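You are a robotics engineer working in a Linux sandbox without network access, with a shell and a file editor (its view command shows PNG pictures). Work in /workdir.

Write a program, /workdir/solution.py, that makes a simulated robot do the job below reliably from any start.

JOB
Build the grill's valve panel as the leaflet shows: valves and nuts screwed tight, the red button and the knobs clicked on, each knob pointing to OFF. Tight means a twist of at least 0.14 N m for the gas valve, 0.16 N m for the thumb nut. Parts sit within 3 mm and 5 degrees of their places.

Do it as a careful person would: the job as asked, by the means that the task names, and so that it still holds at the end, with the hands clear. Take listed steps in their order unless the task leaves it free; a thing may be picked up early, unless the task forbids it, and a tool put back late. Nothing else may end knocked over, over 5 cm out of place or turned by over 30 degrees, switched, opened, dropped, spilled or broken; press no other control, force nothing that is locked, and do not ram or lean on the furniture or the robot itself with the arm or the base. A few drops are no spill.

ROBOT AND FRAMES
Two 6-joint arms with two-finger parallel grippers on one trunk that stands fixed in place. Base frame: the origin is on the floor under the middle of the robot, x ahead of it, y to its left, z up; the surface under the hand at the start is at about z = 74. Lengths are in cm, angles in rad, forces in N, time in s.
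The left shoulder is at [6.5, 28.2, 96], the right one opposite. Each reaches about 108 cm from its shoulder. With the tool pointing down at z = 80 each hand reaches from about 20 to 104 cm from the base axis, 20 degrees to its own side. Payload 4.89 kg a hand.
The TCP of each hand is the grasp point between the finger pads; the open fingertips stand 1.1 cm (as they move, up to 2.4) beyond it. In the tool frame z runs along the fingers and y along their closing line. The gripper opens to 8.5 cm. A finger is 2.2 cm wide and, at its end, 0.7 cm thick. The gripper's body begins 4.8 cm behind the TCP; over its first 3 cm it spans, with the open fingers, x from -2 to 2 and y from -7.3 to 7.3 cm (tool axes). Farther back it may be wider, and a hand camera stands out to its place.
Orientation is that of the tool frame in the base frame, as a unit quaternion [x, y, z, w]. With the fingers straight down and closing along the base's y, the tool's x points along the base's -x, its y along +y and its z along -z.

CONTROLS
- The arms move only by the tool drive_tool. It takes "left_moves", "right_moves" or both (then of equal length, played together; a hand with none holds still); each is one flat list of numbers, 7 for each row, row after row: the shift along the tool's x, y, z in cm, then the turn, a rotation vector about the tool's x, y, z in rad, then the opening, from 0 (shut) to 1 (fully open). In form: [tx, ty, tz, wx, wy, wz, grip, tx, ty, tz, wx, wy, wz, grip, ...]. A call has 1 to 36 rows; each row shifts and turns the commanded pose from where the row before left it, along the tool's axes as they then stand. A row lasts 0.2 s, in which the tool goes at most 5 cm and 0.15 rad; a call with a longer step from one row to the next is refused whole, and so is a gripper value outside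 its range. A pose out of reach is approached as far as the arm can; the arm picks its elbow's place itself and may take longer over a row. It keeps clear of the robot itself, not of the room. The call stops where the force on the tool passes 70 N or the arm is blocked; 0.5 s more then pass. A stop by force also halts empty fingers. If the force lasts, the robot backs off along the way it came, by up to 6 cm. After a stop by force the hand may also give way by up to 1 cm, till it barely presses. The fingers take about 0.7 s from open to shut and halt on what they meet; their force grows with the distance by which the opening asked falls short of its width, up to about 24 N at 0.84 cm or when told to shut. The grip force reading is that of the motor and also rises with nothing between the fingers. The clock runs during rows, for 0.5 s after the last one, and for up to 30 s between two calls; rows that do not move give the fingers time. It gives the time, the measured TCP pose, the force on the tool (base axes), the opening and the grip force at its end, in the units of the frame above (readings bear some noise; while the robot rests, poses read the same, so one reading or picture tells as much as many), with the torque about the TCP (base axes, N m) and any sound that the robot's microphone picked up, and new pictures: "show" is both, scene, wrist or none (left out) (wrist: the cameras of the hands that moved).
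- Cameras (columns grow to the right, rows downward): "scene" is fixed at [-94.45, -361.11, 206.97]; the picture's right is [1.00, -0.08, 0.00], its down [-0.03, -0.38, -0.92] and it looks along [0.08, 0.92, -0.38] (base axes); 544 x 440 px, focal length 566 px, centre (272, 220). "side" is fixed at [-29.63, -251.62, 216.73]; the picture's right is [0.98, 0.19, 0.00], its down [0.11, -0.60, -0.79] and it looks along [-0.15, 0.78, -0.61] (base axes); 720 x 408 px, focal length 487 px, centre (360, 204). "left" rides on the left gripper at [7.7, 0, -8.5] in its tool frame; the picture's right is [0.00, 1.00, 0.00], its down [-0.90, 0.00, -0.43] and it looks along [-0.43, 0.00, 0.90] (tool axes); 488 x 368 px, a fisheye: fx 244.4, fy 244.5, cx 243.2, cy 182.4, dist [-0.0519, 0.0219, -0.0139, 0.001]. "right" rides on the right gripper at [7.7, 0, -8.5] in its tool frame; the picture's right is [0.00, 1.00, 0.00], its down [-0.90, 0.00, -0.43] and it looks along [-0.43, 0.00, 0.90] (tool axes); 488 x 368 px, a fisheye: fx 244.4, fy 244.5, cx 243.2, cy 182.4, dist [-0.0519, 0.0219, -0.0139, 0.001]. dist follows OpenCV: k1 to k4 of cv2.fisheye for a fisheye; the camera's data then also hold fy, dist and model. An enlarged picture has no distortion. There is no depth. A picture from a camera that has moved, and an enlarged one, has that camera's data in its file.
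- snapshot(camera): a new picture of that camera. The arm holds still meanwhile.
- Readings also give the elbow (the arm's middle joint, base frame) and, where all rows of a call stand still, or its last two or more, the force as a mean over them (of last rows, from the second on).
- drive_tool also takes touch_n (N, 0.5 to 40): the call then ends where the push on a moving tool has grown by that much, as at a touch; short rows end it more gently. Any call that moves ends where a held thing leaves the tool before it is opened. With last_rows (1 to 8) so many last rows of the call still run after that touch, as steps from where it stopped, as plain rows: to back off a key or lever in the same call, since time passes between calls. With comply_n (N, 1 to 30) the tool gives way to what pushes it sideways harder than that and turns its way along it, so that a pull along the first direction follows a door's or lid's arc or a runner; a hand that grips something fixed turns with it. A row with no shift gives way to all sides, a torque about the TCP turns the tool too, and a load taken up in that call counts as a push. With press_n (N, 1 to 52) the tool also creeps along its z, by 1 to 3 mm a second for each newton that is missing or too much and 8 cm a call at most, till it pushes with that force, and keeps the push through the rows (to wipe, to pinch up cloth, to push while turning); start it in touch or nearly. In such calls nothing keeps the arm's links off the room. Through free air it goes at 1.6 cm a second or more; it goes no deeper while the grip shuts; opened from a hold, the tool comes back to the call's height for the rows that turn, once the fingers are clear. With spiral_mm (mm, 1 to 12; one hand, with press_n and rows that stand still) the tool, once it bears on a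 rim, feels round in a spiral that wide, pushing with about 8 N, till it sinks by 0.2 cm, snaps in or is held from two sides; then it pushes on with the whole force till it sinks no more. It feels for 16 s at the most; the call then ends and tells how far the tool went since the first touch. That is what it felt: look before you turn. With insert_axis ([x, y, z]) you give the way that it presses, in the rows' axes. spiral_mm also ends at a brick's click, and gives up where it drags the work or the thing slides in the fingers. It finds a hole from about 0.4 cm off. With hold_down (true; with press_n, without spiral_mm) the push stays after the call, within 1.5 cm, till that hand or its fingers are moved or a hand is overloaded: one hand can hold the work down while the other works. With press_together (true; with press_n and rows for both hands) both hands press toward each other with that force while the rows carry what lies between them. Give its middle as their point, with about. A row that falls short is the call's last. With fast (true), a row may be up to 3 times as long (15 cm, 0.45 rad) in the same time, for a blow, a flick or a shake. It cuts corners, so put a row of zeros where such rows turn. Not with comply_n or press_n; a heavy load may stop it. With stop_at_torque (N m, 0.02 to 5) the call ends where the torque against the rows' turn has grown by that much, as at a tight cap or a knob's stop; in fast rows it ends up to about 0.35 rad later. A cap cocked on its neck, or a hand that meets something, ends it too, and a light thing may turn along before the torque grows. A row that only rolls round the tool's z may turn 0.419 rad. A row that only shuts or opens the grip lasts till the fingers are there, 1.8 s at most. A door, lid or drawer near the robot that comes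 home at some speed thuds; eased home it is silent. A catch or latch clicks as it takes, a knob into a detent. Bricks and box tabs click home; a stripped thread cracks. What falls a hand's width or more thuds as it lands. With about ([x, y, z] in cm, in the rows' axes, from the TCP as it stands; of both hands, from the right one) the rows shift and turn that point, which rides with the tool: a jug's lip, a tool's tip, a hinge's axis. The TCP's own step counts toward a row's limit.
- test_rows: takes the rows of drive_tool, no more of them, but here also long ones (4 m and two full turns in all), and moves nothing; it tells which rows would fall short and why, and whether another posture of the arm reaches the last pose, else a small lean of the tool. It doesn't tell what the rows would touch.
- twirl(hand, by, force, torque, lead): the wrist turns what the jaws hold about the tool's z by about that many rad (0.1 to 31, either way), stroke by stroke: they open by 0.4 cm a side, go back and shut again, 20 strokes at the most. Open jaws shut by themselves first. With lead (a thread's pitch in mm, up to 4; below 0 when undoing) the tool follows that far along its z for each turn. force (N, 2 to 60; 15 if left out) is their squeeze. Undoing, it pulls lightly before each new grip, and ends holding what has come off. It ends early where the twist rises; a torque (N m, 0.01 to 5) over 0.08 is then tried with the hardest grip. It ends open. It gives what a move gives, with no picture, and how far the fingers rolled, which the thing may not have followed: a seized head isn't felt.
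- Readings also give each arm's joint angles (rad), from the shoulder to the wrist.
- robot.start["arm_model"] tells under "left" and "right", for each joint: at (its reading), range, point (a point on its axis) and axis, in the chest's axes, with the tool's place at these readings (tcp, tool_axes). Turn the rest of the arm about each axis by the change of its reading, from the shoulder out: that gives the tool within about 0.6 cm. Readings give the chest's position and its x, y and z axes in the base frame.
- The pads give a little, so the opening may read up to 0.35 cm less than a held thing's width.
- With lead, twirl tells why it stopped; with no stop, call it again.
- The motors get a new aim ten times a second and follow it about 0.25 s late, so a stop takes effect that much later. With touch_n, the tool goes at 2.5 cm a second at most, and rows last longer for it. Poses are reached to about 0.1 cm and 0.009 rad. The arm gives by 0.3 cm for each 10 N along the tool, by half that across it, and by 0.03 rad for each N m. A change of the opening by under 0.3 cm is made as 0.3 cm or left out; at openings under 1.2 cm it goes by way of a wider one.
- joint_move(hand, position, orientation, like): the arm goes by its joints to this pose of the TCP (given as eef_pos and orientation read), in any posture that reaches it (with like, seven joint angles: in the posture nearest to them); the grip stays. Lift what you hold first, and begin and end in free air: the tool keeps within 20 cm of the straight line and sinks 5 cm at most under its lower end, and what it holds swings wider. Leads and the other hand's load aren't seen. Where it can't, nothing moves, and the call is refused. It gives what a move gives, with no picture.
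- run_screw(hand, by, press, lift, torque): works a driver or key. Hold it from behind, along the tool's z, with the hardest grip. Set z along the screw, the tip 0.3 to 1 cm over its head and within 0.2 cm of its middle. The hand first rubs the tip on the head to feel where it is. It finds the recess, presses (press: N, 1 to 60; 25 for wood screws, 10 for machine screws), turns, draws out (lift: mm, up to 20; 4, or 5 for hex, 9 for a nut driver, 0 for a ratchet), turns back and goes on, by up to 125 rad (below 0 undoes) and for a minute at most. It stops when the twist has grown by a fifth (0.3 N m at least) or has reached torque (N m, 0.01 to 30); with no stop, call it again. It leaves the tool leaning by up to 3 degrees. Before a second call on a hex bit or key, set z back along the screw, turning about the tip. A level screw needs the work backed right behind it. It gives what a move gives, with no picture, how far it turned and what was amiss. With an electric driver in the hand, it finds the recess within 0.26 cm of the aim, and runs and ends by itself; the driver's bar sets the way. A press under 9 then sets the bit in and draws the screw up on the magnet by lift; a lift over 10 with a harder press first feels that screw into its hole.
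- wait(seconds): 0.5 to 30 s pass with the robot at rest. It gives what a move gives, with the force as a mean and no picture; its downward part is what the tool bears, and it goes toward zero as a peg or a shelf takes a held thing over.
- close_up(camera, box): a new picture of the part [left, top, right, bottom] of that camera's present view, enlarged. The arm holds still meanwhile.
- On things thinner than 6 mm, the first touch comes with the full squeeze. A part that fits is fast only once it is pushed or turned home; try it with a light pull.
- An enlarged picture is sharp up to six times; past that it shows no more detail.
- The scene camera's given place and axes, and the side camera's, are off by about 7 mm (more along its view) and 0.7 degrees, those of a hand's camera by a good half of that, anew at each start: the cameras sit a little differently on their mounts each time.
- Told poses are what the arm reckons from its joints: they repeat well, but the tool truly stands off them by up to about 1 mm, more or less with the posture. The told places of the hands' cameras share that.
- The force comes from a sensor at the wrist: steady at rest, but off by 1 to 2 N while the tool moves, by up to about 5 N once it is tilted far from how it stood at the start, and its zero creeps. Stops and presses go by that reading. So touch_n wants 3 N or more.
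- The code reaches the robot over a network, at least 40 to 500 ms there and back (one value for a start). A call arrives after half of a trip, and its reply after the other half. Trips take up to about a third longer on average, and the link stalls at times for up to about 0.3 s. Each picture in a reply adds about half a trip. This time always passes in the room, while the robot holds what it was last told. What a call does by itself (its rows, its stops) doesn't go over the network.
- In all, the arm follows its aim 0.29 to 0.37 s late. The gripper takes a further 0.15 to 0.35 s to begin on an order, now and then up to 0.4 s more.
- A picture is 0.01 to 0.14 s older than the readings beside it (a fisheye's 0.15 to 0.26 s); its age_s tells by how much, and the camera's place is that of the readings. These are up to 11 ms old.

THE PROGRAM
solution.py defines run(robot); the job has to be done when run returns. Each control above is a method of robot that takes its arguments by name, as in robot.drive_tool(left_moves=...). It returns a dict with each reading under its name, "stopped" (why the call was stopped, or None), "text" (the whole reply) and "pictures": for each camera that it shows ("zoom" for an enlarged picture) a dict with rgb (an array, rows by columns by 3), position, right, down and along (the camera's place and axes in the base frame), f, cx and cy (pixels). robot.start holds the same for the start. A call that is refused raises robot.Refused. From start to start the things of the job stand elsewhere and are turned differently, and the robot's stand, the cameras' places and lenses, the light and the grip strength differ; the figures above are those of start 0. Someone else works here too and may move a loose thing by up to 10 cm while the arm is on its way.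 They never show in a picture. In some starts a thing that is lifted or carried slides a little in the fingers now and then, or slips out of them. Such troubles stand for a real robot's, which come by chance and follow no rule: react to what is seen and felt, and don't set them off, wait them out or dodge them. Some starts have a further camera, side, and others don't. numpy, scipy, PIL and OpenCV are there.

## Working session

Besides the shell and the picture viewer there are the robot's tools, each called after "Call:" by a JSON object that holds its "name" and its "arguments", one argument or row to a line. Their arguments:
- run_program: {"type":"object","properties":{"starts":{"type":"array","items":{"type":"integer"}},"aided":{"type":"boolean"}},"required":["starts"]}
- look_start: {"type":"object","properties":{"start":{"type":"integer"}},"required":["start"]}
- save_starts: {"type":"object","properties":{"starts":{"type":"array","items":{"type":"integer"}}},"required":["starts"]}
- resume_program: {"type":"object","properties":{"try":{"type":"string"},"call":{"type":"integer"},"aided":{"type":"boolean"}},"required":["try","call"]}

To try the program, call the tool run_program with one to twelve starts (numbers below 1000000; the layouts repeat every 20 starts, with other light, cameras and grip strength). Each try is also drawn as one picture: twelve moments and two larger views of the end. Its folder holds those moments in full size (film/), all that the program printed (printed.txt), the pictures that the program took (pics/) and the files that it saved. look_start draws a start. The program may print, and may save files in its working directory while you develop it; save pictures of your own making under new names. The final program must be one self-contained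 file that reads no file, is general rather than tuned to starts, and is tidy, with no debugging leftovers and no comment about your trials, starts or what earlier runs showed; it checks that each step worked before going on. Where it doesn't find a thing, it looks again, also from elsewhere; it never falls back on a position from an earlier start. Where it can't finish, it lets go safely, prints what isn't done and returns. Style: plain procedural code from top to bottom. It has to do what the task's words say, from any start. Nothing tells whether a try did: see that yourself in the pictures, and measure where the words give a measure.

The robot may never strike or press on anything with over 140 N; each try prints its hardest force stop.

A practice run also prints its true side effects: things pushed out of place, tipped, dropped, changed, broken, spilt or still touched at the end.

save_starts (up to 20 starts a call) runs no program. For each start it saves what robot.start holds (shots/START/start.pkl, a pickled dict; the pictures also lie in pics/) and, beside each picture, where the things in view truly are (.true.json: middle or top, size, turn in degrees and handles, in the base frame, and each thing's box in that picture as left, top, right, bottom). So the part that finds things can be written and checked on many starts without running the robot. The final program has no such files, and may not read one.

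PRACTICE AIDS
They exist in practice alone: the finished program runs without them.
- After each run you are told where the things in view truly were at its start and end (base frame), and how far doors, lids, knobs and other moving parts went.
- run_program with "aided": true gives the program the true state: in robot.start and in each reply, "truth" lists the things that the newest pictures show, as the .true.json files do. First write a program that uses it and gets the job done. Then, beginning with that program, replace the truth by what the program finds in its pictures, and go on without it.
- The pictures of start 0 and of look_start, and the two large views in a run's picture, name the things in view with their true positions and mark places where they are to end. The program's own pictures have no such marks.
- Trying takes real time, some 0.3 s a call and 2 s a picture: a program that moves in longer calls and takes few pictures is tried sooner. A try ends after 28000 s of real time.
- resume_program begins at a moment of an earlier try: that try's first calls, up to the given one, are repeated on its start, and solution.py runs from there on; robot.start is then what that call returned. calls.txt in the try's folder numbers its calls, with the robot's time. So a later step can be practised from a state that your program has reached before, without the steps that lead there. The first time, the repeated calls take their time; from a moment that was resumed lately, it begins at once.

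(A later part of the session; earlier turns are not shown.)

Call:
{"name": "run_program", "arguments": {
  "starts": [200,201,202,203,204,205,206,207,208,209],
  "aided": false
}}

```text
start 200: the program ran to its end; ended at 1446 s after 414 calls; force stops 0; side effects: none; picture: runs/037_start200/film.png
truly, at the start (base frame, cm): gas manifold middle [52.8, -5.6, 78.7], turned 99.0 degrees; sealing washer middle [48.2, 15.2, 76.2], turned -82.0 degrees; sealing washer middle [54.0, 16.0, 76.2], turned -82.0 degrees; sealing washer middle [59.7, 16.7, 76.2], turned -82.0 degrees; fascia plate middle [39.2, -5.2, 74.8], turned -87.0 degrees; gas valve middle [49.5, 25.1, 75.3], turned 99.0 degrees; gas valve middle [45.6, 32.5, 75.3], turned 3.0 degrees; gas valve middle [37.4, 20.7, 75.3], turned 151.0 degrees; thumb nut middle [62.5, -25.5, 74.7], turned 86.0 degrees; thumb nut middle [31.8, -6.3, 74.7], turned -76.0 degrees; control knob middle [57.3, -28.0, 75.2], turned -21.0 degrees; control knob middle [49.8, -27.2, 75.2], turned -180.0 degrees; control knob middle [39.4, -27.0, 75.2], turned 1.0 degrees; spark button middle [70.3, -36.9, 74.9], turned -9.0 degrees; leaflet middle [79.2, -5.2, 87.3], turned -85.0 degrees; peg board middle [54.0, 16.0, 75.3], turned -82.0 degrees
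truly, at the end (base frame, cm): gas manifold middle [52.8, -5.7, 78.7], turned 94.0 degrees; sealing washer middle [53.0, -8.1, 78.8], turned -75.0 degrees; sealing washer middle [52.5, -1.8, 78.8], turned -104.0 degrees; sealing washer middle [53.5, -14.4, 78.8], turned -137.0 degrees; fascia plate middle [52.8, -5.7, 81.2], turned 95.0 degrees; gas valve middle [53.0, -8.1, 81.4], turned -22.0 degrees; gas valve middle [52.5, -1.7, 81.4], turned -52.0 degrees; gas valve middle [53.5, -14.5, 81.4], turned -53.0 degrees; thumb nut middle [51.8, 7.8, 82.8], turned 57.0 degrees; thumb nut middle [53.9, -19.3, 82.8], turned -101.0 degrees; control knob middle [53.0, -8.1, 83.6], turned 94.0 degrees; control knob middle [52.5, -1.7, 83.6], turned 94.0 degrees; control knob middle [53.5, -14.5, 83.6], turned 94.0 degrees; spark button middle [52.1, 3.6, 83.3], turned -65.0 degrees; wire trivet middle [60.0, 54.3, 75.5], turned -90.0 degrees; blueberry dish middle [41.0, 54.8, 76.6], turned -90.0 degrees
The panel is built.

start 201: the program ran to its end; ended at 1624 s after 471 calls; force stops 0; side effects: none; picture: runs/037_start201/film.png
truly, at the start (base frame, cm): gas manifold middle [55.4, -1.8, 78.7], turned 98.0 degrees; sealing washer middle [51.5, 21.5, 76.2], turned -102.0 degrees; sealing washer middle [57.2, 20.3, 76.2], turned -102.0 degrees; sealing washer middle [62.9, 19.0, 76.2], turned -102.0 degrees; fascia plate middle [37.1, 12.9, 74.8], turned -93.0 degrees; gas valve middle [49.2, 39.6, 75.3], turned 32.0 degrees; gas valve middle [37.5, 34.7, 75.3], turned 11.0 degrees; gas valve middle [58.2, 40.1, 75.3], turned -16.0 degrees; thumb nut middle [35.9, -19.7, 74.7], turned 111.0 degrees; thumb nut middle [41.4, -27.6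, 74.7], turned 60.0 degrees; control knob middle [64.4, -20.8, 75.2], turned 159.0 degrees; control knob middle [56.6, -31.1, 75.2], turned 87.0 degrees; control knob middle [75.4, -23.0, 75.2], turned -176.0 degrees; spark button middle [39.3, -14.0, 74.9], turned -40.0 degrees; peg board middle [57.2, 20.3, 75.3], turned -102.0 degrees; leaflet middle [80.1, 10.4, 87.3], turned -89.0 degrees
truly, at the end (base frame, cm): gas manifold middle [55.3, -1.7, 78.7], turned 94.0 degrees; sealing washer middle [56.0, -10.5, 78.8], turned -160.0 degrees; sealing washer middle [55.1, 2.2, 78.8], turned -139.0 degrees; sealing washer middle [55.5, -4.1, 78.8], turned -99.0 degrees; fascia plate middle [55.4, -1.8, 81.2], turned 93.0 degrees; gas valve middle [55.5, -4.1, 81.4], turned 37.0 degrees; gas valve middle [55.9, -10.5, 81.4], turned 128.0 degrees; gas valve middle [55.1, 2.2, 81.4], turned -112.0 degrees; thumb nut middle [56.2, -15.3, 82.8], turned 92.0 degrees; thumb nut middle [54.5, 11.8, 82.8], turned 37.0 degrees; control knob middle [55.5, -4.1, 83.6], turned 94.0 degrees; control knob middle [55.9, -10.5, 83.6], turned 93.0 degrees; control knob middle [55.1, 2.2, 83.6], turned 94.0 degrees; spark button middle [54.7, 7.6, 83.3], turned -93.0 degrees; wire trivet middle [60.0, 64.3, 75.5], turned -90.0 degrees; blueberry dish middle [41.0, 64.8, 76.6], turned -90.0 degrees
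Trying again: the washer does not sit in its place.
Trying again: the valve slipped out of the fingers.
The panel is built.

start 202: the program ran to its end; ended at 1442 s after 398 calls; force stops 0; side effects: none; picture: runs/037_start202/film.png
truly, at the start (base frame, cm): gas manifold middle [51.7, -2.2, 78.7], turned -97.0 degrees; sealing washer middle [40.6, 26.0, 76.2], turned -89.0 degrees; sealing washer middle [46.4, 26.2, 76.2], turned -89.0 degrees; sealing washer middle [52.2, 26.3, 76.2], turned -89.0 degrees; fascia plate middle [32.1, 1.2, 74.8], turned -87.0 degrees; gas valve middle [30.8, 25.2, 75.3], turned -41.0 degrees; gas valve middle [45.7, 33.8, 75.3], turned -13.0 degrees; gas valve middle [53.0, 36.8, 75.3], turned -144.0 degrees; thumb nut middle [60.4, -23.3, 74.7], turned 111.0 degrees; thumb nut middle [37.3, -32.5, 74.7], turned -82.0 degrees; control knob middle [39.8, -27.0, 75.2], turned -121.0 degrees; control knob middle [51.1, -23.3, 75.2], turned -151.0 degrees; control knob middle [40.6, -14.5, 75.2], turned 180.0 degrees; spark button middle [45.9, -29.0, 74.9], turned 128.0 degrees; peg board middle [46.4, 26.2, 75.3], turned -89.0 degrees; wire trivet middle [55.0, 59.3, 75.5], turned -90.0 degrees
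truly, at the end (base frame, cm): gas manifold middle [51.4, -2.1, 78.7], turned -102.0 degrees; sealing washer middle [51.9, 0.3, 78.8], turned -100.0 degrees; sealing washer middle [53.2, 6.5, 78.8], turned -40.0 degrees; sealing washer middle [50.6, -6.0, 78.8], turned -70.0 degrees; fascia plate middle [51.4, -2.1, 81.2], turned -102.0 degrees; gas valve middle [50.6, -6.0, 81.4], turned 52.0 degrees; gas valve middle [51.9, 0.3, 81.4], turned 143.0 degrees; gas valve middle [53.2, 6.6, 81.4], turned -11.0 degrees; thumb nut middle [48.7, -15.4, 82.8], turned 75.0 degrees; thumb nut middle [54.2, 11.3, 82.8], turned -120.0 degrees; control knob middle [53.2, 6.6, 83.6], turned -102.0 degrees; control knob middle [50.6, -6.0, 83.6], turned -101.0 degrees; control knob middle [51.9, 0.3, 83.6], turned -102.0 degrees; spark button middle [49.5, -11.3, 83.3], turned 174.0 degrees
The panel is built.

start 203: the program ran to its end; ended at 1576 s after 452 calls; force stops 0; side effects: none; picture: runs/037_start203/film.png
truly, at the start (base frame, cm): gas manifold middle [45.0, 9.1, 78.7], turned -98.0 degrees; sealing washer middle [42.4, 31.5, 76.2], turned -83.0 degrees; sealing washer middle [48.2, 32.3, 76.2], turned -83.0 degrees; sealing washer middle [53.9, 33.0, 76.2], turned -83.0 degrees; fascia plate middle [31.2, 15.2, 74.8], turned 85.0 degrees; gas valve middle [62.3, 46.3, 75.3], turned -8.0 degrees; gas valve middle [41.6, 41.5, 75.3], turned 111.0 degrees; gas valve middle [56.3, 24.3, 75.3], turned 175.0 degrees; thumb nut middle [43.2, -16.2, 74.7], turned 113.0 degrees; thumb nut middle [54.9, -21.7, 74.7], turned -17.0 degrees; control knob middle [33.1, -20.0, 75.2], turned 163.0 degrees; control knob middle [46.7, -22.2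, 75.2], turned 5.0 degrees; control knob middle [47.2, -10.3, 75.2], turned -106.0 degrees; spark button middle [57.5, 4.5, 74.9], turned -13.0 degrees; leaflet middle [75.9, 6.1, 87.3], turned -107.0 degrees; wire trivet middle [55.0, 69.3, 75.5], turned -90.0 degrees
truly, at the end (base frame, cm): gas manifold middle [44.8, 9.1, 78.7], turned -99.0 degrees; fascia plate middle [44.9, 9.1, 81.2], turned -99.0 degrees; gas valve middle [46.2, 17.8, 81.4], turned 83.0 degrees; gas valve middle [45.2, 11.5, 81.4], turned 85.0 degrees; gas valve middle [44.3, 5.1, 81.4], turned -66.0 degrees; thumb nut middle [46.9, 22.5, 82.8], turned 55.0 degrees; thumb nut middle [42.8, -4.4, 82.8], turned -22.0 degrees; control knob middle [45.2, 11.5, 83.6], turned -98.0 degrees; control knob middle [46.2, 17.8, 83.6], turned -98.0 degrees; control knob middle [44.3, 5.1, 83.6], turned -98.0 degrees; spark button middle [43.4, -0.2, 83.3], turned 39.0 degrees; wire trivet middle [55.0, 69.3, 75.5], turned -90.0 degrees; blueberry dish middle [36.0, 69.8, 76.6], turned -90.0 degrees; peg board middle [48.2, 32.3, 75.3], turned -83.0 degrees
Trying again: the nut slipped out of the fingers.
The panel is built.

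start 204: the program ran to its end; ended at 1569 s after 445 calls; force stops 0; side effects: none; picture: runs/037_start204/film.png
truly, at the start (base frame, cm): gas manifold middle [52.3, -4.1, 78.7], turned -79.0 degrees; sealing washer middle [40.7, 16.5, 76.2], turned -90.0 degrees; sealing washer middle [46.5, 16.5, 76.2], turned -90.0 degrees; sealing washer middle [52.3, 16.5, 76.2], turned -90.0 degrees; fascia plate middle [32.9, 3.0, 74.8], turned -92.0 degrees; gas valve middle [56.7, 24.3, 75.3], turned 63.0 degrees; gas valve middle [46.0, 23.4, 75.3], turned 74.0 degrees; gas valve middle [61.0, 33.9, 75.3], turned -50.0 degrees; thumb nut middle [37.6, -30.7, 74.7], turned 116.0 degrees; thumb nut middle [41.2, -14.7, 74.7], turned 31.0 degrees; control knob middle [32.1, -18.5, 75.2], turned 39.0 degrees; control knob middle [50.9, -27.1, 75.2], turned -109.0 degrees; control knob middle [67.4, -32.5, 75.2], turned -113.0 degrees; spark button middle [32.8, -36.9, 74.9], turned -144.0 degrees; peg board middle [46.5, 16.5, 75.3], turned -90.0 degrees; leaflet middle [74.0, 3.1, 87.3], turned -83.0 degrees
truly, at the end (base frame, cm): gas manifold middle [52.2, -4.1, 78.7], turned -80.0 degrees; fascia plate middle [52.2, -4.1, 81.2], turned -80.0 degrees; gas valve middle [51.8, -1.8, 81.4], turned 43.0 degrees; gas valve middle [52.9, -8.1, 81.4], turned 15.0 degrees; gas valve middle [50.7, 4.5, 81.4], turned -17.0 degrees; thumb nut middle [54.5, -17.5, 82.8], turned 98.0 degrees; thumb nut middle [49.8, 9.3, 82.8], turned 16.0 degrees; control knob middle [51.8, -1.8, 83.6], turned -80.0 degrees; control knob middle [52.9, -8.1, 83.6], turned -80.0 degrees; control knob middle [50.7, 4.5, 83.6], turned -80.0 degrees; spark button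 middle [53.8, -13.4, 83.3], turned 165.0 degrees; wire trivet middle [55.0, 54.3, 75.5], turned -90.0 degrees; blueberry dish middle [36.0, 54.8, 76.6], turned -90.0 degrees; dough round middle [38.0, 77.9, 75.8], turned 25.0 degrees; leaflet middle [76.4, 83.5, 87.3], turned -90.0 degrees; dough round middle [30.6, 77.9, 75.8], turned -44.0 degrees
Trying again: the plate is not to be seen between the fingers.
The panel is built.

start 205: the program ran to its end; ended at 1470 s after 407 calls; force stops 0; side effects: none; picture: runs/037_start205/film.png
truly, at the start (base frame, cm): gas manifold middle [56.3, 4.2, 78.7], turned -76.0 degrees; sealing washer middle [37.8, 27.3, 76.2], turned -92.0 degrees; sealing washer middle [43.6, 27.1, 76.2], turned -92.0 degrees; sealing washer middle [49.4, 26.9, 76.2], turned -92.0 degrees; fascia plate middle [38.7, 6.4, 74.8], turned -80.0 degrees; gas valve middle [59.7, 42.0, 75.3], turned 68.0 degrees; gas valve middle [39.2, 34.5, 75.3], turned 35.0 degrees; gas valve middle [56.4, 34.3, 75.3], turned 78.0 degrees; thumb nut middle [39.8, -30.2, 74.7], turned -12.0 degrees; thumb nut middle [70.7, -18.7, 74.7], turned 61.0 degrees; control knob middle [43.6, -22.8, 75.2], turned 129.0 degrees; control knob middle [43.2, -14.9, 75.2], turned 174.0 degrees; control knob middle [37.6, -20.0, 75.2], turned 87.0 degrees; spark button middle [51.3, -25.6, 74.9], turned 74.0 degrees; peg board middle [43.6, 27.1, 75.3], turned -92.0 degrees; leaflet middle [81.1, 7.8, 87.3], turned -93.0 degrees
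truly, at the end (base frame, cm): gas manifold middle [55.9, 4.3, 78.7], turned -79.0 degrees; sealing washer middle [55.4, 6.6, 78.8], turned -82.0 degrees; sealing washer middle [56.7, 0.4, 78.8], turned -111.0 degrees; fascia plate middle [55.9, 4.3, 81.2], turned -79.0 degrees; gas valve middle [55.5, 6.6, 81.4], turned 44.0 degrees; gas valve middle [56.7, 0.3, 81.4], turned -44.0 degrees; gas valve middle [54.3, 12.9, 81.4], turned 76.0 degrees; thumb nut middle [53.3, 17.6, 82.8], turned -121.0 degrees; thumb nut middle [58.5, -9.1, 82.8], turned 47.0 degrees; control knob middle [54.3, 12.9, 83.6], turned -78.0 degrees; control knob middle [56.7, 0.3, 83.6], turned -80.0 degrees; control knob middle [55.5, 6.6, 83.6], turned -79.0 degrees; spark button middle [57.7, -5.0, 83.3], turned 26.0 degrees; wire trivet middle [60.0, 64.3, 75.5], turned -90.0 degrees; blueberry dish middle [41.0, 64.8, 76.6], turned -90.0 degrees; dough round middle [43.0, 87.9, 75.8], turned 25.0 degrees
Trying again: the fingers did not get the valve.
The panel is built.

start 206: the program ran to its end; ended at 1506 s after 412 calls; force stops 0; side effects: none; picture: runs/037_start206/film.png
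truly, at the start (base frame, cm): gas manifold middle [46.2, 4.4, 78.7], turned -100.0 degrees; sealing washer middle [35.7, 26.5, 76.2], turned -90.0 degrees; sealing washer middle [41.5, 26.5, 76.2], turned -90.0 degrees; sealing washer middle [47.3, 26.5, 76.2], turned -90.0 degrees; fascia plate middle [31.4, 6.5, 74.8], turned 99.0 degrees; gas valve middle [27.6, 32.5, 75.3], turned 21.0 degrees; gas valve middle [53.9, 28.0, 75.3], turned -115.0 degrees; gas valve middle [33.4, 42.9, 75.3], turned 37.0 degrees; thumb nut middle [33.0, -23.8, 74.7], turned -44.0 degrees; thumb nut middle [66.3, -22.2, 74.7], turned -107.0 degrees; control knob middle [25.1, -26.4, 75.2], turned 36.0 degrees; control knob middle [30.2, -17.8, 75.2], turned 161.0 degrees; control knob middle [39.1, -25.1, 75.2], turned 59.0 degrees; spark button middle [44.9, -14.5, 74.9], turned -134.0 degrees; peg board middle [41.5, 26.5, 75.3], turned -90.0 degrees; leaflet middle [70.0, 5.1, 87.3], turned -83.0 degrees
truly, at the end (base frame, cm): gas manifold middle [46.0, 4.3, 78.7], turned -103.0 degrees; sealing washer middle [45.0, 0.4, 78.8], turned -74.0 degrees; sealing washer middle [48.0, 12.8, 78.8], turned -44.0 degrees; sealing washer middle [46.5, 6.6, 78.8], turned -164.0 degrees; fascia plate middle [45.9, 4.2, 81.2], turned -103.0 degrees; gas valve middle [45.0, 0.4, 81.4], turned 111.0 degrees; gas valve middle [46.5, 6.6, 81.4], turned 24.0 degrees; gas valve middle [48.0, 12.8, 81.4], turned 80.0 degrees; thumb nut middle [49.1, 17.5, 82.8], turned -86.0 degrees; thumb nut middle [42.8, -9.0, 82.8], turned 178.0 degrees; control knob middle [46.5, 6.6, 83.6], turned -103.0 degrees; control knob middle [48.0, 12.8, 83.6], turned -102.0 degrees; control knob middle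 [45.0, 0.4, 83.6], turned -104.0 degrees; spark button middle [43.8, -4.9, 83.3], turned 4.0 degrees; wire trivet middle [50.0, 64.3, 75.5], turned -90.0 degrees; blueberry dish middle [31.0, 64.8, 76.6], turned -90.0 degrees
The panel is built.

start 207: the program ran to its end; ended at 1416 s after 385 calls; force stops 0; side effects: none; picture: runs/037_start207/film.png
truly, at the start (base frame, cm): gas manifold middle [48.0, -1.2, 78.7], turned -86.0 degrees; sealing washer middle [40.9, 19.3, 76.2], turned -88.0 degrees; sealing washer middle [46.7, 19.5, 76.2], turned -88.0 degrees; sealing washer middle [52.5, 19.7, 76.2], turned -88.0 degrees; fascia plate middle [25.2, 7.3, 74.8], turned -94.0 degrees; gas valve middle [52.8, 40.2, 75.3], turned 53.0 degrees; gas valve middle [43.1, 33.9, 75.3], turned 138.0 degrees; gas valve middle [49.4, 48.7, 75.3], turned -92.0 degrees; thumb nut middle [27.3, -24.5, 74.7], turned -46.0 degrees; thumb nut middle [59.0, -27.8, 74.7], turned -140.0 degrees; control knob middle [35.1, -4.8, 75.2], turned 35.0 degrees; control knob middle [35.3, -12.8, 75.2], turned -133.0 degrees; control knob middle [51.6, -23.7, 75.2], turned 67.0 degrees; spark button middle [44.4, -21.0, 74.9], turned -56.0 degrees; leaflet middle [70.1, -2.1, 87.3], turned -81.0 degrees; peg board middle [46.7, 19.5, 75.3], turned -88.0 degrees
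truly, at the end (base frame, cm): gas manifold middle [47.8, -1.3, 78.7], turned -87.0 degrees; sealing washer middle [47.6, 1.1, 78.8], turned -86.0 degrees; sealing washer middle [47.4, 7.5, 78.8], turned -144.0 degrees; sealing washer middle [48.0, -5.2, 78.8], turned -146.0 degrees; fascia plate middle [47.8, -1.4, 81.2], turned -87.0 degrees; gas valve middle [47.7, 1.1, 81.4], turned 35.0 degrees; gas valve middle [47.4, 7.5, 81.4], turned -56.0 degrees; gas valve middle [48.0, -5.3, 81.4], turned -55.0 degrees; thumb nut middle [47.1, 12.3, 82.8], turned -68.0 degrees; thumb nut middle [48.5, -14.9, 82.8], turned 136.0 degrees; control knob middle [47.7, 1.1, 83.6], turned -87.0 degrees; control knob middle [47.4, 7.5, 83.6], turned -87.0 degrees; control knob middle [48.0, -5.3, 83.6], turned -87.0 degrees; spark button middle [48.3, -10.7, 83.3], turned -142.0 degrees; wire trivet middle [50.0, 64.3, 75.5], turned -90.0 degrees; blueberry dish middle [31.0, 64.8, 76.6], turned -90.0 degrees
The panel is built.

start 208: the program ran to its end; ended at 1347 s after 391 calls; force stops 0; side effects: none; picture: runs/037_start208/film.png
truly, at the start (base frame, cm): gas manifold middle [56.7, 0.1, 78.7], turned 100.0 degrees; sealing washer middle [51.5, 25.2, 76.2], turned -87.0 degrees; sealing washer middle [57.3, 25.6, 76.2], turned -87.0 degrees; sealing washer middle [63.1, 25.9, 76.2], turned -87.0 degrees; fascia plate middle [40.3, -0.1, 74.8], turned -90.0 degrees; gas valve middle [38.6, 25.5, 75.3], turned 65.0 degrees; gas valve middle [57.3, 33.5, 75.3], turned -59.0 degrees; gas valve middle [55.1, 40.4, 75.3], turned 9.0 degrees; thumb nut middle [43.6, -34.1, 74.7], turned 160.0 degrees; thumb nut middle [60.4, -19.4, 74.7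], turned 92.0 degrees; control knob middle [71.3, -32.8, 75.2], turned 164.0 degrees; control knob middle [48.3, -23.2, 75.2], turned 45.0 degrees; control knob middle [64.4, -24.8, 75.2], turned 27.0 degrees; spark button middle [68.9, 6.0, 74.9], turned 133.0 degrees; peg board middle [57.3, 25.6, 75.3], turned -87.0 degrees; leaflet middle [84.2, -2.7, 87.3], turned -90.0 degrees
truly, at the end (base frame, cm): gas manifold middle [56.5, 0.2, 78.7], turned 98.0 degrees; sealing washer middle [57.7, -8.4, 78.8], turned -169.0 degrees; sealing washer middle [56.8, -2.2, 78.8], turned -77.0 degrees; sealing washer middle [55.9, 4.2, 78.8], turned -107.0 degrees; fascia plate middle [56.4, 0.3, 81.2], turned 98.0 degrees; gas valve middle [56.0, 4.2, 81.4], turned 73.0 degrees; gas valve middle [57.7, -8.5, 81.4], turned 17.0 degrees; gas valve middle [56.8, -2.2, 81.4], turned 41.0 degrees; thumb nut middle [58.4, -13.3, 82.8], turned 141.0 degrees; thumb nut middle [54.6, 13.7, 82.8], turned -14.0 degrees; control knob middle [56.0, 4.2, 83.6], turned 97.0 degrees; control knob middle [56.8, -2.2, 83.6], turned 98.0 degrees; control knob middle [57.7, -8.5, 83.6], turned 98.0 degrees; spark button middle [55.2, 9.5, 83.3], turned 81.0 degrees; blueberry dish middle [46.0, 59.8, 76.6], turned -90.0 degrees; wire trivet middle [65.0, 59.3, 75.5], turned -90.0 degrees
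The panel is built.

start 209: the program ran to its end; ended at 1561 s after 441 calls; force stops 0; side effects: none; picture: runs/037_start209/film.png
truly, at the start (base frame, cm): gas manifold middle [50.4, -11.3, 78.7], turned 106.0 degrees; sealing washer middle [43.7, 14.1, 76.2], turned -115.0 degrees; sealing washer middle [49.0, 11.6, 76.2], turned -115.0 degrees; sealing washer middle [54.2, 9.1, 76.2], turned -115.0 degrees; fascia plate middle [30.9, 2.2, 74.8], turned -83.0 degrees; gas valve middle [60.3, 22.1, 75.3], turned -133.0 degrees; gas valve middle [44.5, 32.1, 75.3], turned 111.0 degrees; gas valve middle [55.0, 31.5, 75.3], turned -50.0 degrees; thumb nut middle [34.5, -38.8, 74.7], turned -76.0 degrees; thumb nut middle [65.0, -30.2, 74.7], turned 52.0 degrees; control knob middle [50.6, -34.5, 75.2], turned 72.0 degrees; control knob middle [53.5, -42.1, 75.2], turned 5.0 degrees; control knob middle [34.8, -20.9, 75.2], turned -173.0 degrees; spark button middle [57.6, -32.6, 74.9], turned -127.0 degrees; peg board middle [49.0, 11.6, 75.3], turned -115.0 degrees; leaflet middle [75.8, -5.2, 87.3], turned -87.0 degrees
truly, at the end (base frame, cm): gas manifold middle [51.1, -10.8, 78.7], turned 95.0 degrees; sealing washer middle [50.8, -6.8, 78.8], turned -169.0 degrees; sealing washer middle [51.3, -13.2, 78.8], turned -110.0 degrees; fascia plate middle [51.1, -10.9, 81.2], turned 95.0 degrees; gas valve middle [51.3, -13.2, 81.4], turned 97.0 degrees; gas valve middle [51.8, -19.6, 81.4], turned -137.0 degrees; gas valve middle [50.8, -6.8, 81.4], turned -50.0 degrees; thumb nut middle [52.2, -24.3, 82.8], turned -93.0 degrees; thumb nut middle [50.0, 2.8, 82.8], turned 25.0 degrees; control knob middle [50.8, -6.8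, 83.6], turned 94.0 degrees; control knob middle [51.8, -19.6, 83.6], turned 95.0 degrees; control knob middle [51.3, -13.2, 83.6], turned 95.0 degrees; spark button middle [50.3, -1.4, 83.3], turned -153.0 degrees; wire trivet middle [55.0, 49.3, 75.5], turned -90.0 degrees; blueberry dish middle [36.0, 49.8, 76.6], turned -90.0 degrees; dough round middle [38.0, 72.9, 75.8], turned 25.0 degrees
Trying again: the fingers did not get the valve.
The panel is built.
```

View /workdir/runs/037_start201/film.png

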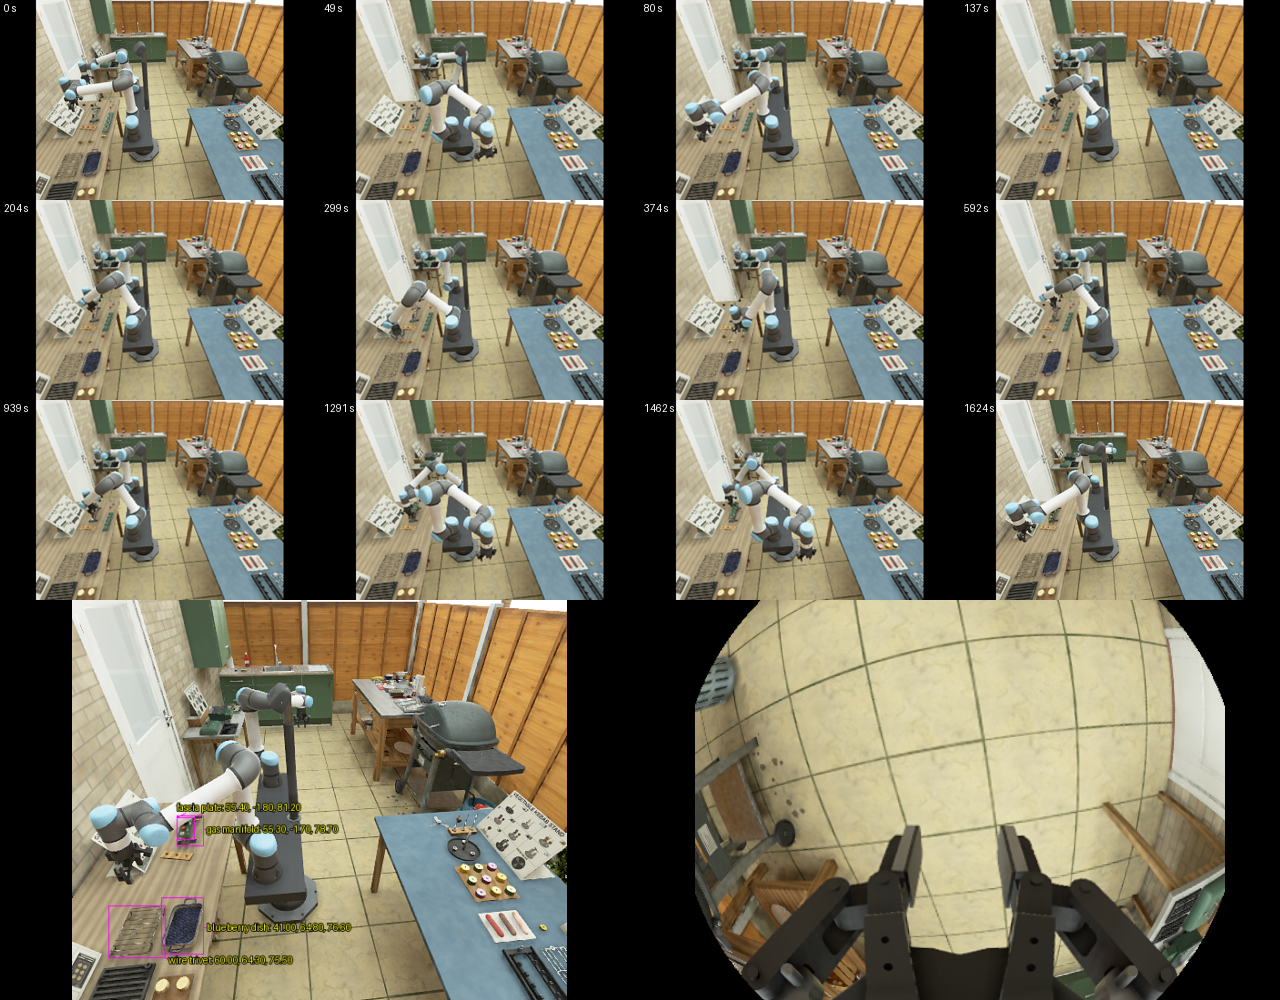

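```bash
cd /workdir && ls runs/037_start201 && ls runs/037_start201/pics | head -20 && head -c 1500 runs/037_start201/calls.txt && cat tools/stats.py | head -60
```

```text
calls.txt
film
film.png
pics
printed.txt
solution.py
000_left.json
000_left.png
000_right.json
000_right.png
000_scene.json
000_scene.png
000_side.json
000_side.png
004_left.json
004_left.png
006_left.json
006_left.png
009_left.json
009_left.png
011_left.json
011_left.png
015_right.json
015_right.png
018_right.json
018_right.png
1 3.3 s drive_tool
2 5.3 s drive_tool
3 5.5 s snapshot
4 8.7 s drive_tool
5 8.9 s snapshot
6 11.6 s drive_tool
7 11.8 s snapshot
8 14.7 s drive_tool
9 15.0 s snapshot
10 18.0 s drive_tool
11 20.8 s drive_tool
12 21.0 s snapshot
13 24.1 s drive_tool
14 24.3 s snapshot
15 27.1 s drive_tool
16 27.3 s snapshot
17 30.2 s drive_tool
18 30.4 s snapshot
19 48.6 s drive_tool
20 53.1 s drive_tool
21 53.3 s close_up
22 53.7 s close_up
23 57.9 s drive_tool
24 58.1 s close_up
25 58.5 s close_up
26 62.7 s drive_tool
27 62.9 s close_up
28 63.2 s close_up
29 65.8 s drive_tool
30 66.0 s close_up
31 66.3 s close_up
32 73.2 s drive_tool
33 79.5 s drive_tool
34 84.2 s drive_tool
35 84.5 s close_up
36 84.8 s close_up
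37 89.0 s drive_tool
38 89.2 s close_up
39 89.5 s close_up
40 93.8 s drive_tool
41 94.0 s close_up
42 94.3 s close_up
43 96.9 s drive_tool
44 97.2 s close_up
45 97.5 s close_up
46 114.6 s drive_tool
47 114.8 s close_up
48 116.3 s drive_tool
49 119.9 s drive_tool
50 121.7 s drive_tool
51 123.2 s drive_tool
52 127.6 s drive_tool
53 127.8 s close_up
54 129.5 s drive_tool
55 130.5 s drive_tool
56 131.5 s drive_tool
57 135.3 s drive_tool
58 137.2 s drive_tool
59 139.5 s drive_tool
60 141.2 s drive_tool
61 142.6 s drive_tool
62 142.8 s close_up
63 143.2 s close_up
64 143.5 s close_up
65 149.3 s drive_tool
66 149.5 s close_up
67 151.0 s drive_tool
68 152.0 s drive_tool
69 155.6 s drive_tool
70 157.6 s drive_tool
71 159.2 s drive_tool
72 162.9 s drive_tool
73 163.1 s close_up
74 164.8 s drivimport re,glob,sys,numpy as np,collections
np.set_printoptions(precision=2,suppress=True,linewidth=170)
G=collections.defaultdict(list);S=collections.defaultdict(list);M=collections.defaultdict(list);slid=[]
num=r'(-?\d+\.?\d*)'
for f in sorted(sum([glob.glob('/workdir/runs/%s_*/log.txt'%r) for r in sys.argv[1:]],[])):
    for l in open(f):
        if m:=re.match(r'>> gap (\w+) (\S+)',l): G[m[1]].append(float(m[2]))
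        if m:=re.match(r'>> seat (\w+) \[(.*)\] y(\S+) t(\S+)',l): S[m[1]].append([*map(float,m[2].split()),float(m[3]),float(m[4])])
        if m:=re.match(r'   fit (\w+) p\d+ (\S+)',l): M[m[1]].append(float(m[2]))
        if m:=re.match(r'>> hold (\w+) (\w+) \[(.*)\] y\S+ t(\S+) slid \[(.*)\]',l):
            d=np.array(m[5].split(),float); t=float(m[4])
            if np.linalg.norm(d)>0.33 or min(t,abs(t-57.3),abs(t-90))>2.5: slid.append('%s %s %s t%.0f'%(f.split('_')[-1][:-8],m[1],d,t))
for k in G:
    s=np.array(S[k]); print(k,len(s),'gap',np.percentile(G[k],[0,50,100]),'xy max %.2f'%np.hypot(s[:,0],s[:,1]).max(),'z',np.percentile(s[:,2],[0,50,100]),'tilt max',s[:,4].max(),'yaw max %.1f'%abs(s[:,3]).max() if k in('knob','plate') else '')
for k in ('stud','screw','pin','stem','washer','nut','button'): print(k,np.percentile(M[k],[0,5,50]),end='; ')
print(); print('; '.join(slid))
```

```bash
cd /workdir && for s in 201 203 204 205 209; do echo == $s; grep -v "drive_tool$\|close_up$" runs/037_start$s/calls.txt | awk '{printf "%s:%s:%s ", $1,$2,$4} END {print ""}'; done; grep -c . runs/037_start201/calls.txt; grep -v "s drive_tool$\|s close_up$\|s snapshot$\|s twirl$" runs/037_start201/calls.txt | head
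```

```text
== 201
3:5.5:snapshot 5:8.9:snapshot 7:11.8:snapshot 9:15.0:snapshot 12:21.0:snapshot 14:24.3:snapshot 16:27.3:snapshot 18:30.4:snapshot 102:213.9:snapshot 104:217.0:snapshot 106:220.7:snapshot 108:223.9:snapshot 111:230.4:snapshot 113:233.6:snapshot 115:237.3:snapshot 117:240.4:snapshot 157:330.8:snapshot 159:333.9:snapshot 161:336.9:snapshot 163:340.0:snapshot 166:346.4:snapshot 168:349.5:snapshot 170:352.4:snapshot 172:355.5:snapshot 229:592.2:twirl 230:628.7:twirl 263:754.9:twirl 264:791.5:twirl 284:892.0:twirl 285:937.7:twirl 333:1097.8:twirl 334:1160.5:twirl 335:1195.2:twirl 353:1291.2:twirl 354:1352.5:twirl 355:1388.2:twirl 
== 203
3:6.3:snapshot 5:9.6:snapshot 7:12.4:snapshot 9:15.5:snapshot 12:21.4:snapshot 14:24.6:snapshot 16:27.5:snapshot 18:30.5:snapshot 127:321.2:twirl 128:358.1:twirl 158:486.3:twirl 159:532.7:twirl 204:685.4:twirl 205:722.2:twirl 247:810.9:snapshot 249:814.0:snapshot 251:817.6:snapshot 253:820.7:snapshot 256:827.1:snapshot 258:830.2:snapshot 260:833.8:snapshot 262:836.9:snapshot 294:1003.3:twirl 295:1066.3:twirl 296:1100.7:twirl 329:1235.2:twirl 330:1296.9:twirl 331:1332.5:twirl 
== 204
3:5.8:snapshot 5:8.9:snapshot 7:11.5:snapshot 9:14.4:snapshot 12:20.1:snapshot 14:23.1:snapshot 16:25.8:snapshot 18:28.6:snapshot 132:353.8:twirl 133:400.9:twirl 177:548.8:twirl 178:586.7:twirl 209:713.9:twirl 210:761.1:twirl 241:834.5:snapshot 243:837.4:snapshot 245:840.9:snapshot 247:843.8:snapshot 250:850.0:snapshot 252:852.9:snapshot 254:856.3:snapshot 256:859.2:snapshot 299:1027.8:twirl 300:1091.0:twirl 301:1125.1:twirl 323:1235.8:twirl 324:1298.6:twirl 325:1333.9:twirl 
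== 205
3:5.9:snapshot 5:8.9:snapshot 7:11.6:snapshot 9:14.4:snapshot 12:19.9:snapshot 14:23.0:snapshot 16:25.6:snapshot 18:28.5:snapshot 121:309.2:twirl 122:356.2:twirl 137:382.3:snapshot 139:385.1:snapshot 141:388.5:snapshot 143:391.3:snapshot 146:397.4:snapshot 148:400.3:snapshot 150:403.7:snapshot 152:406.5:snapshot 190:588.1:twirl 191:625.5:twirl 225:774.9:twirl 226:821.8:twirl 267:958.5:twirl 268:1020.6:twirl 269:1056.7:twirl 290:1154.1:twirl 291:1215.9:twirl 292:1251.1:twirl 
== 209
3:5.5:snapshot 5:8.5:snapshot 7:11.1:snapshot 9:13.9:snapshot 12:19.4:snapshot 14:22.4:snapshot 16:25.0:snapshot 18:27.8:snapshot 131:348.0:twirl 132:395.6:twirl 148:424.1:snapshot 150:426.9:snapshot 152:430.3:snapshot 154:433.1:snapshot 157:440.0:snapshot 159:442.8:snapshot 161:446.2:snapshot 163:449.0:snapshot 213:661.0:twirl 214:700.1:twirl 245:822.6:twirl 246:868.2:twirl 299:1045.5:twirl 300:1108.5:twirl 301:1142.3:twirl 323:1256.0:twirl 324:1319.0:twirl 325:1354.7:twirl 
471
```

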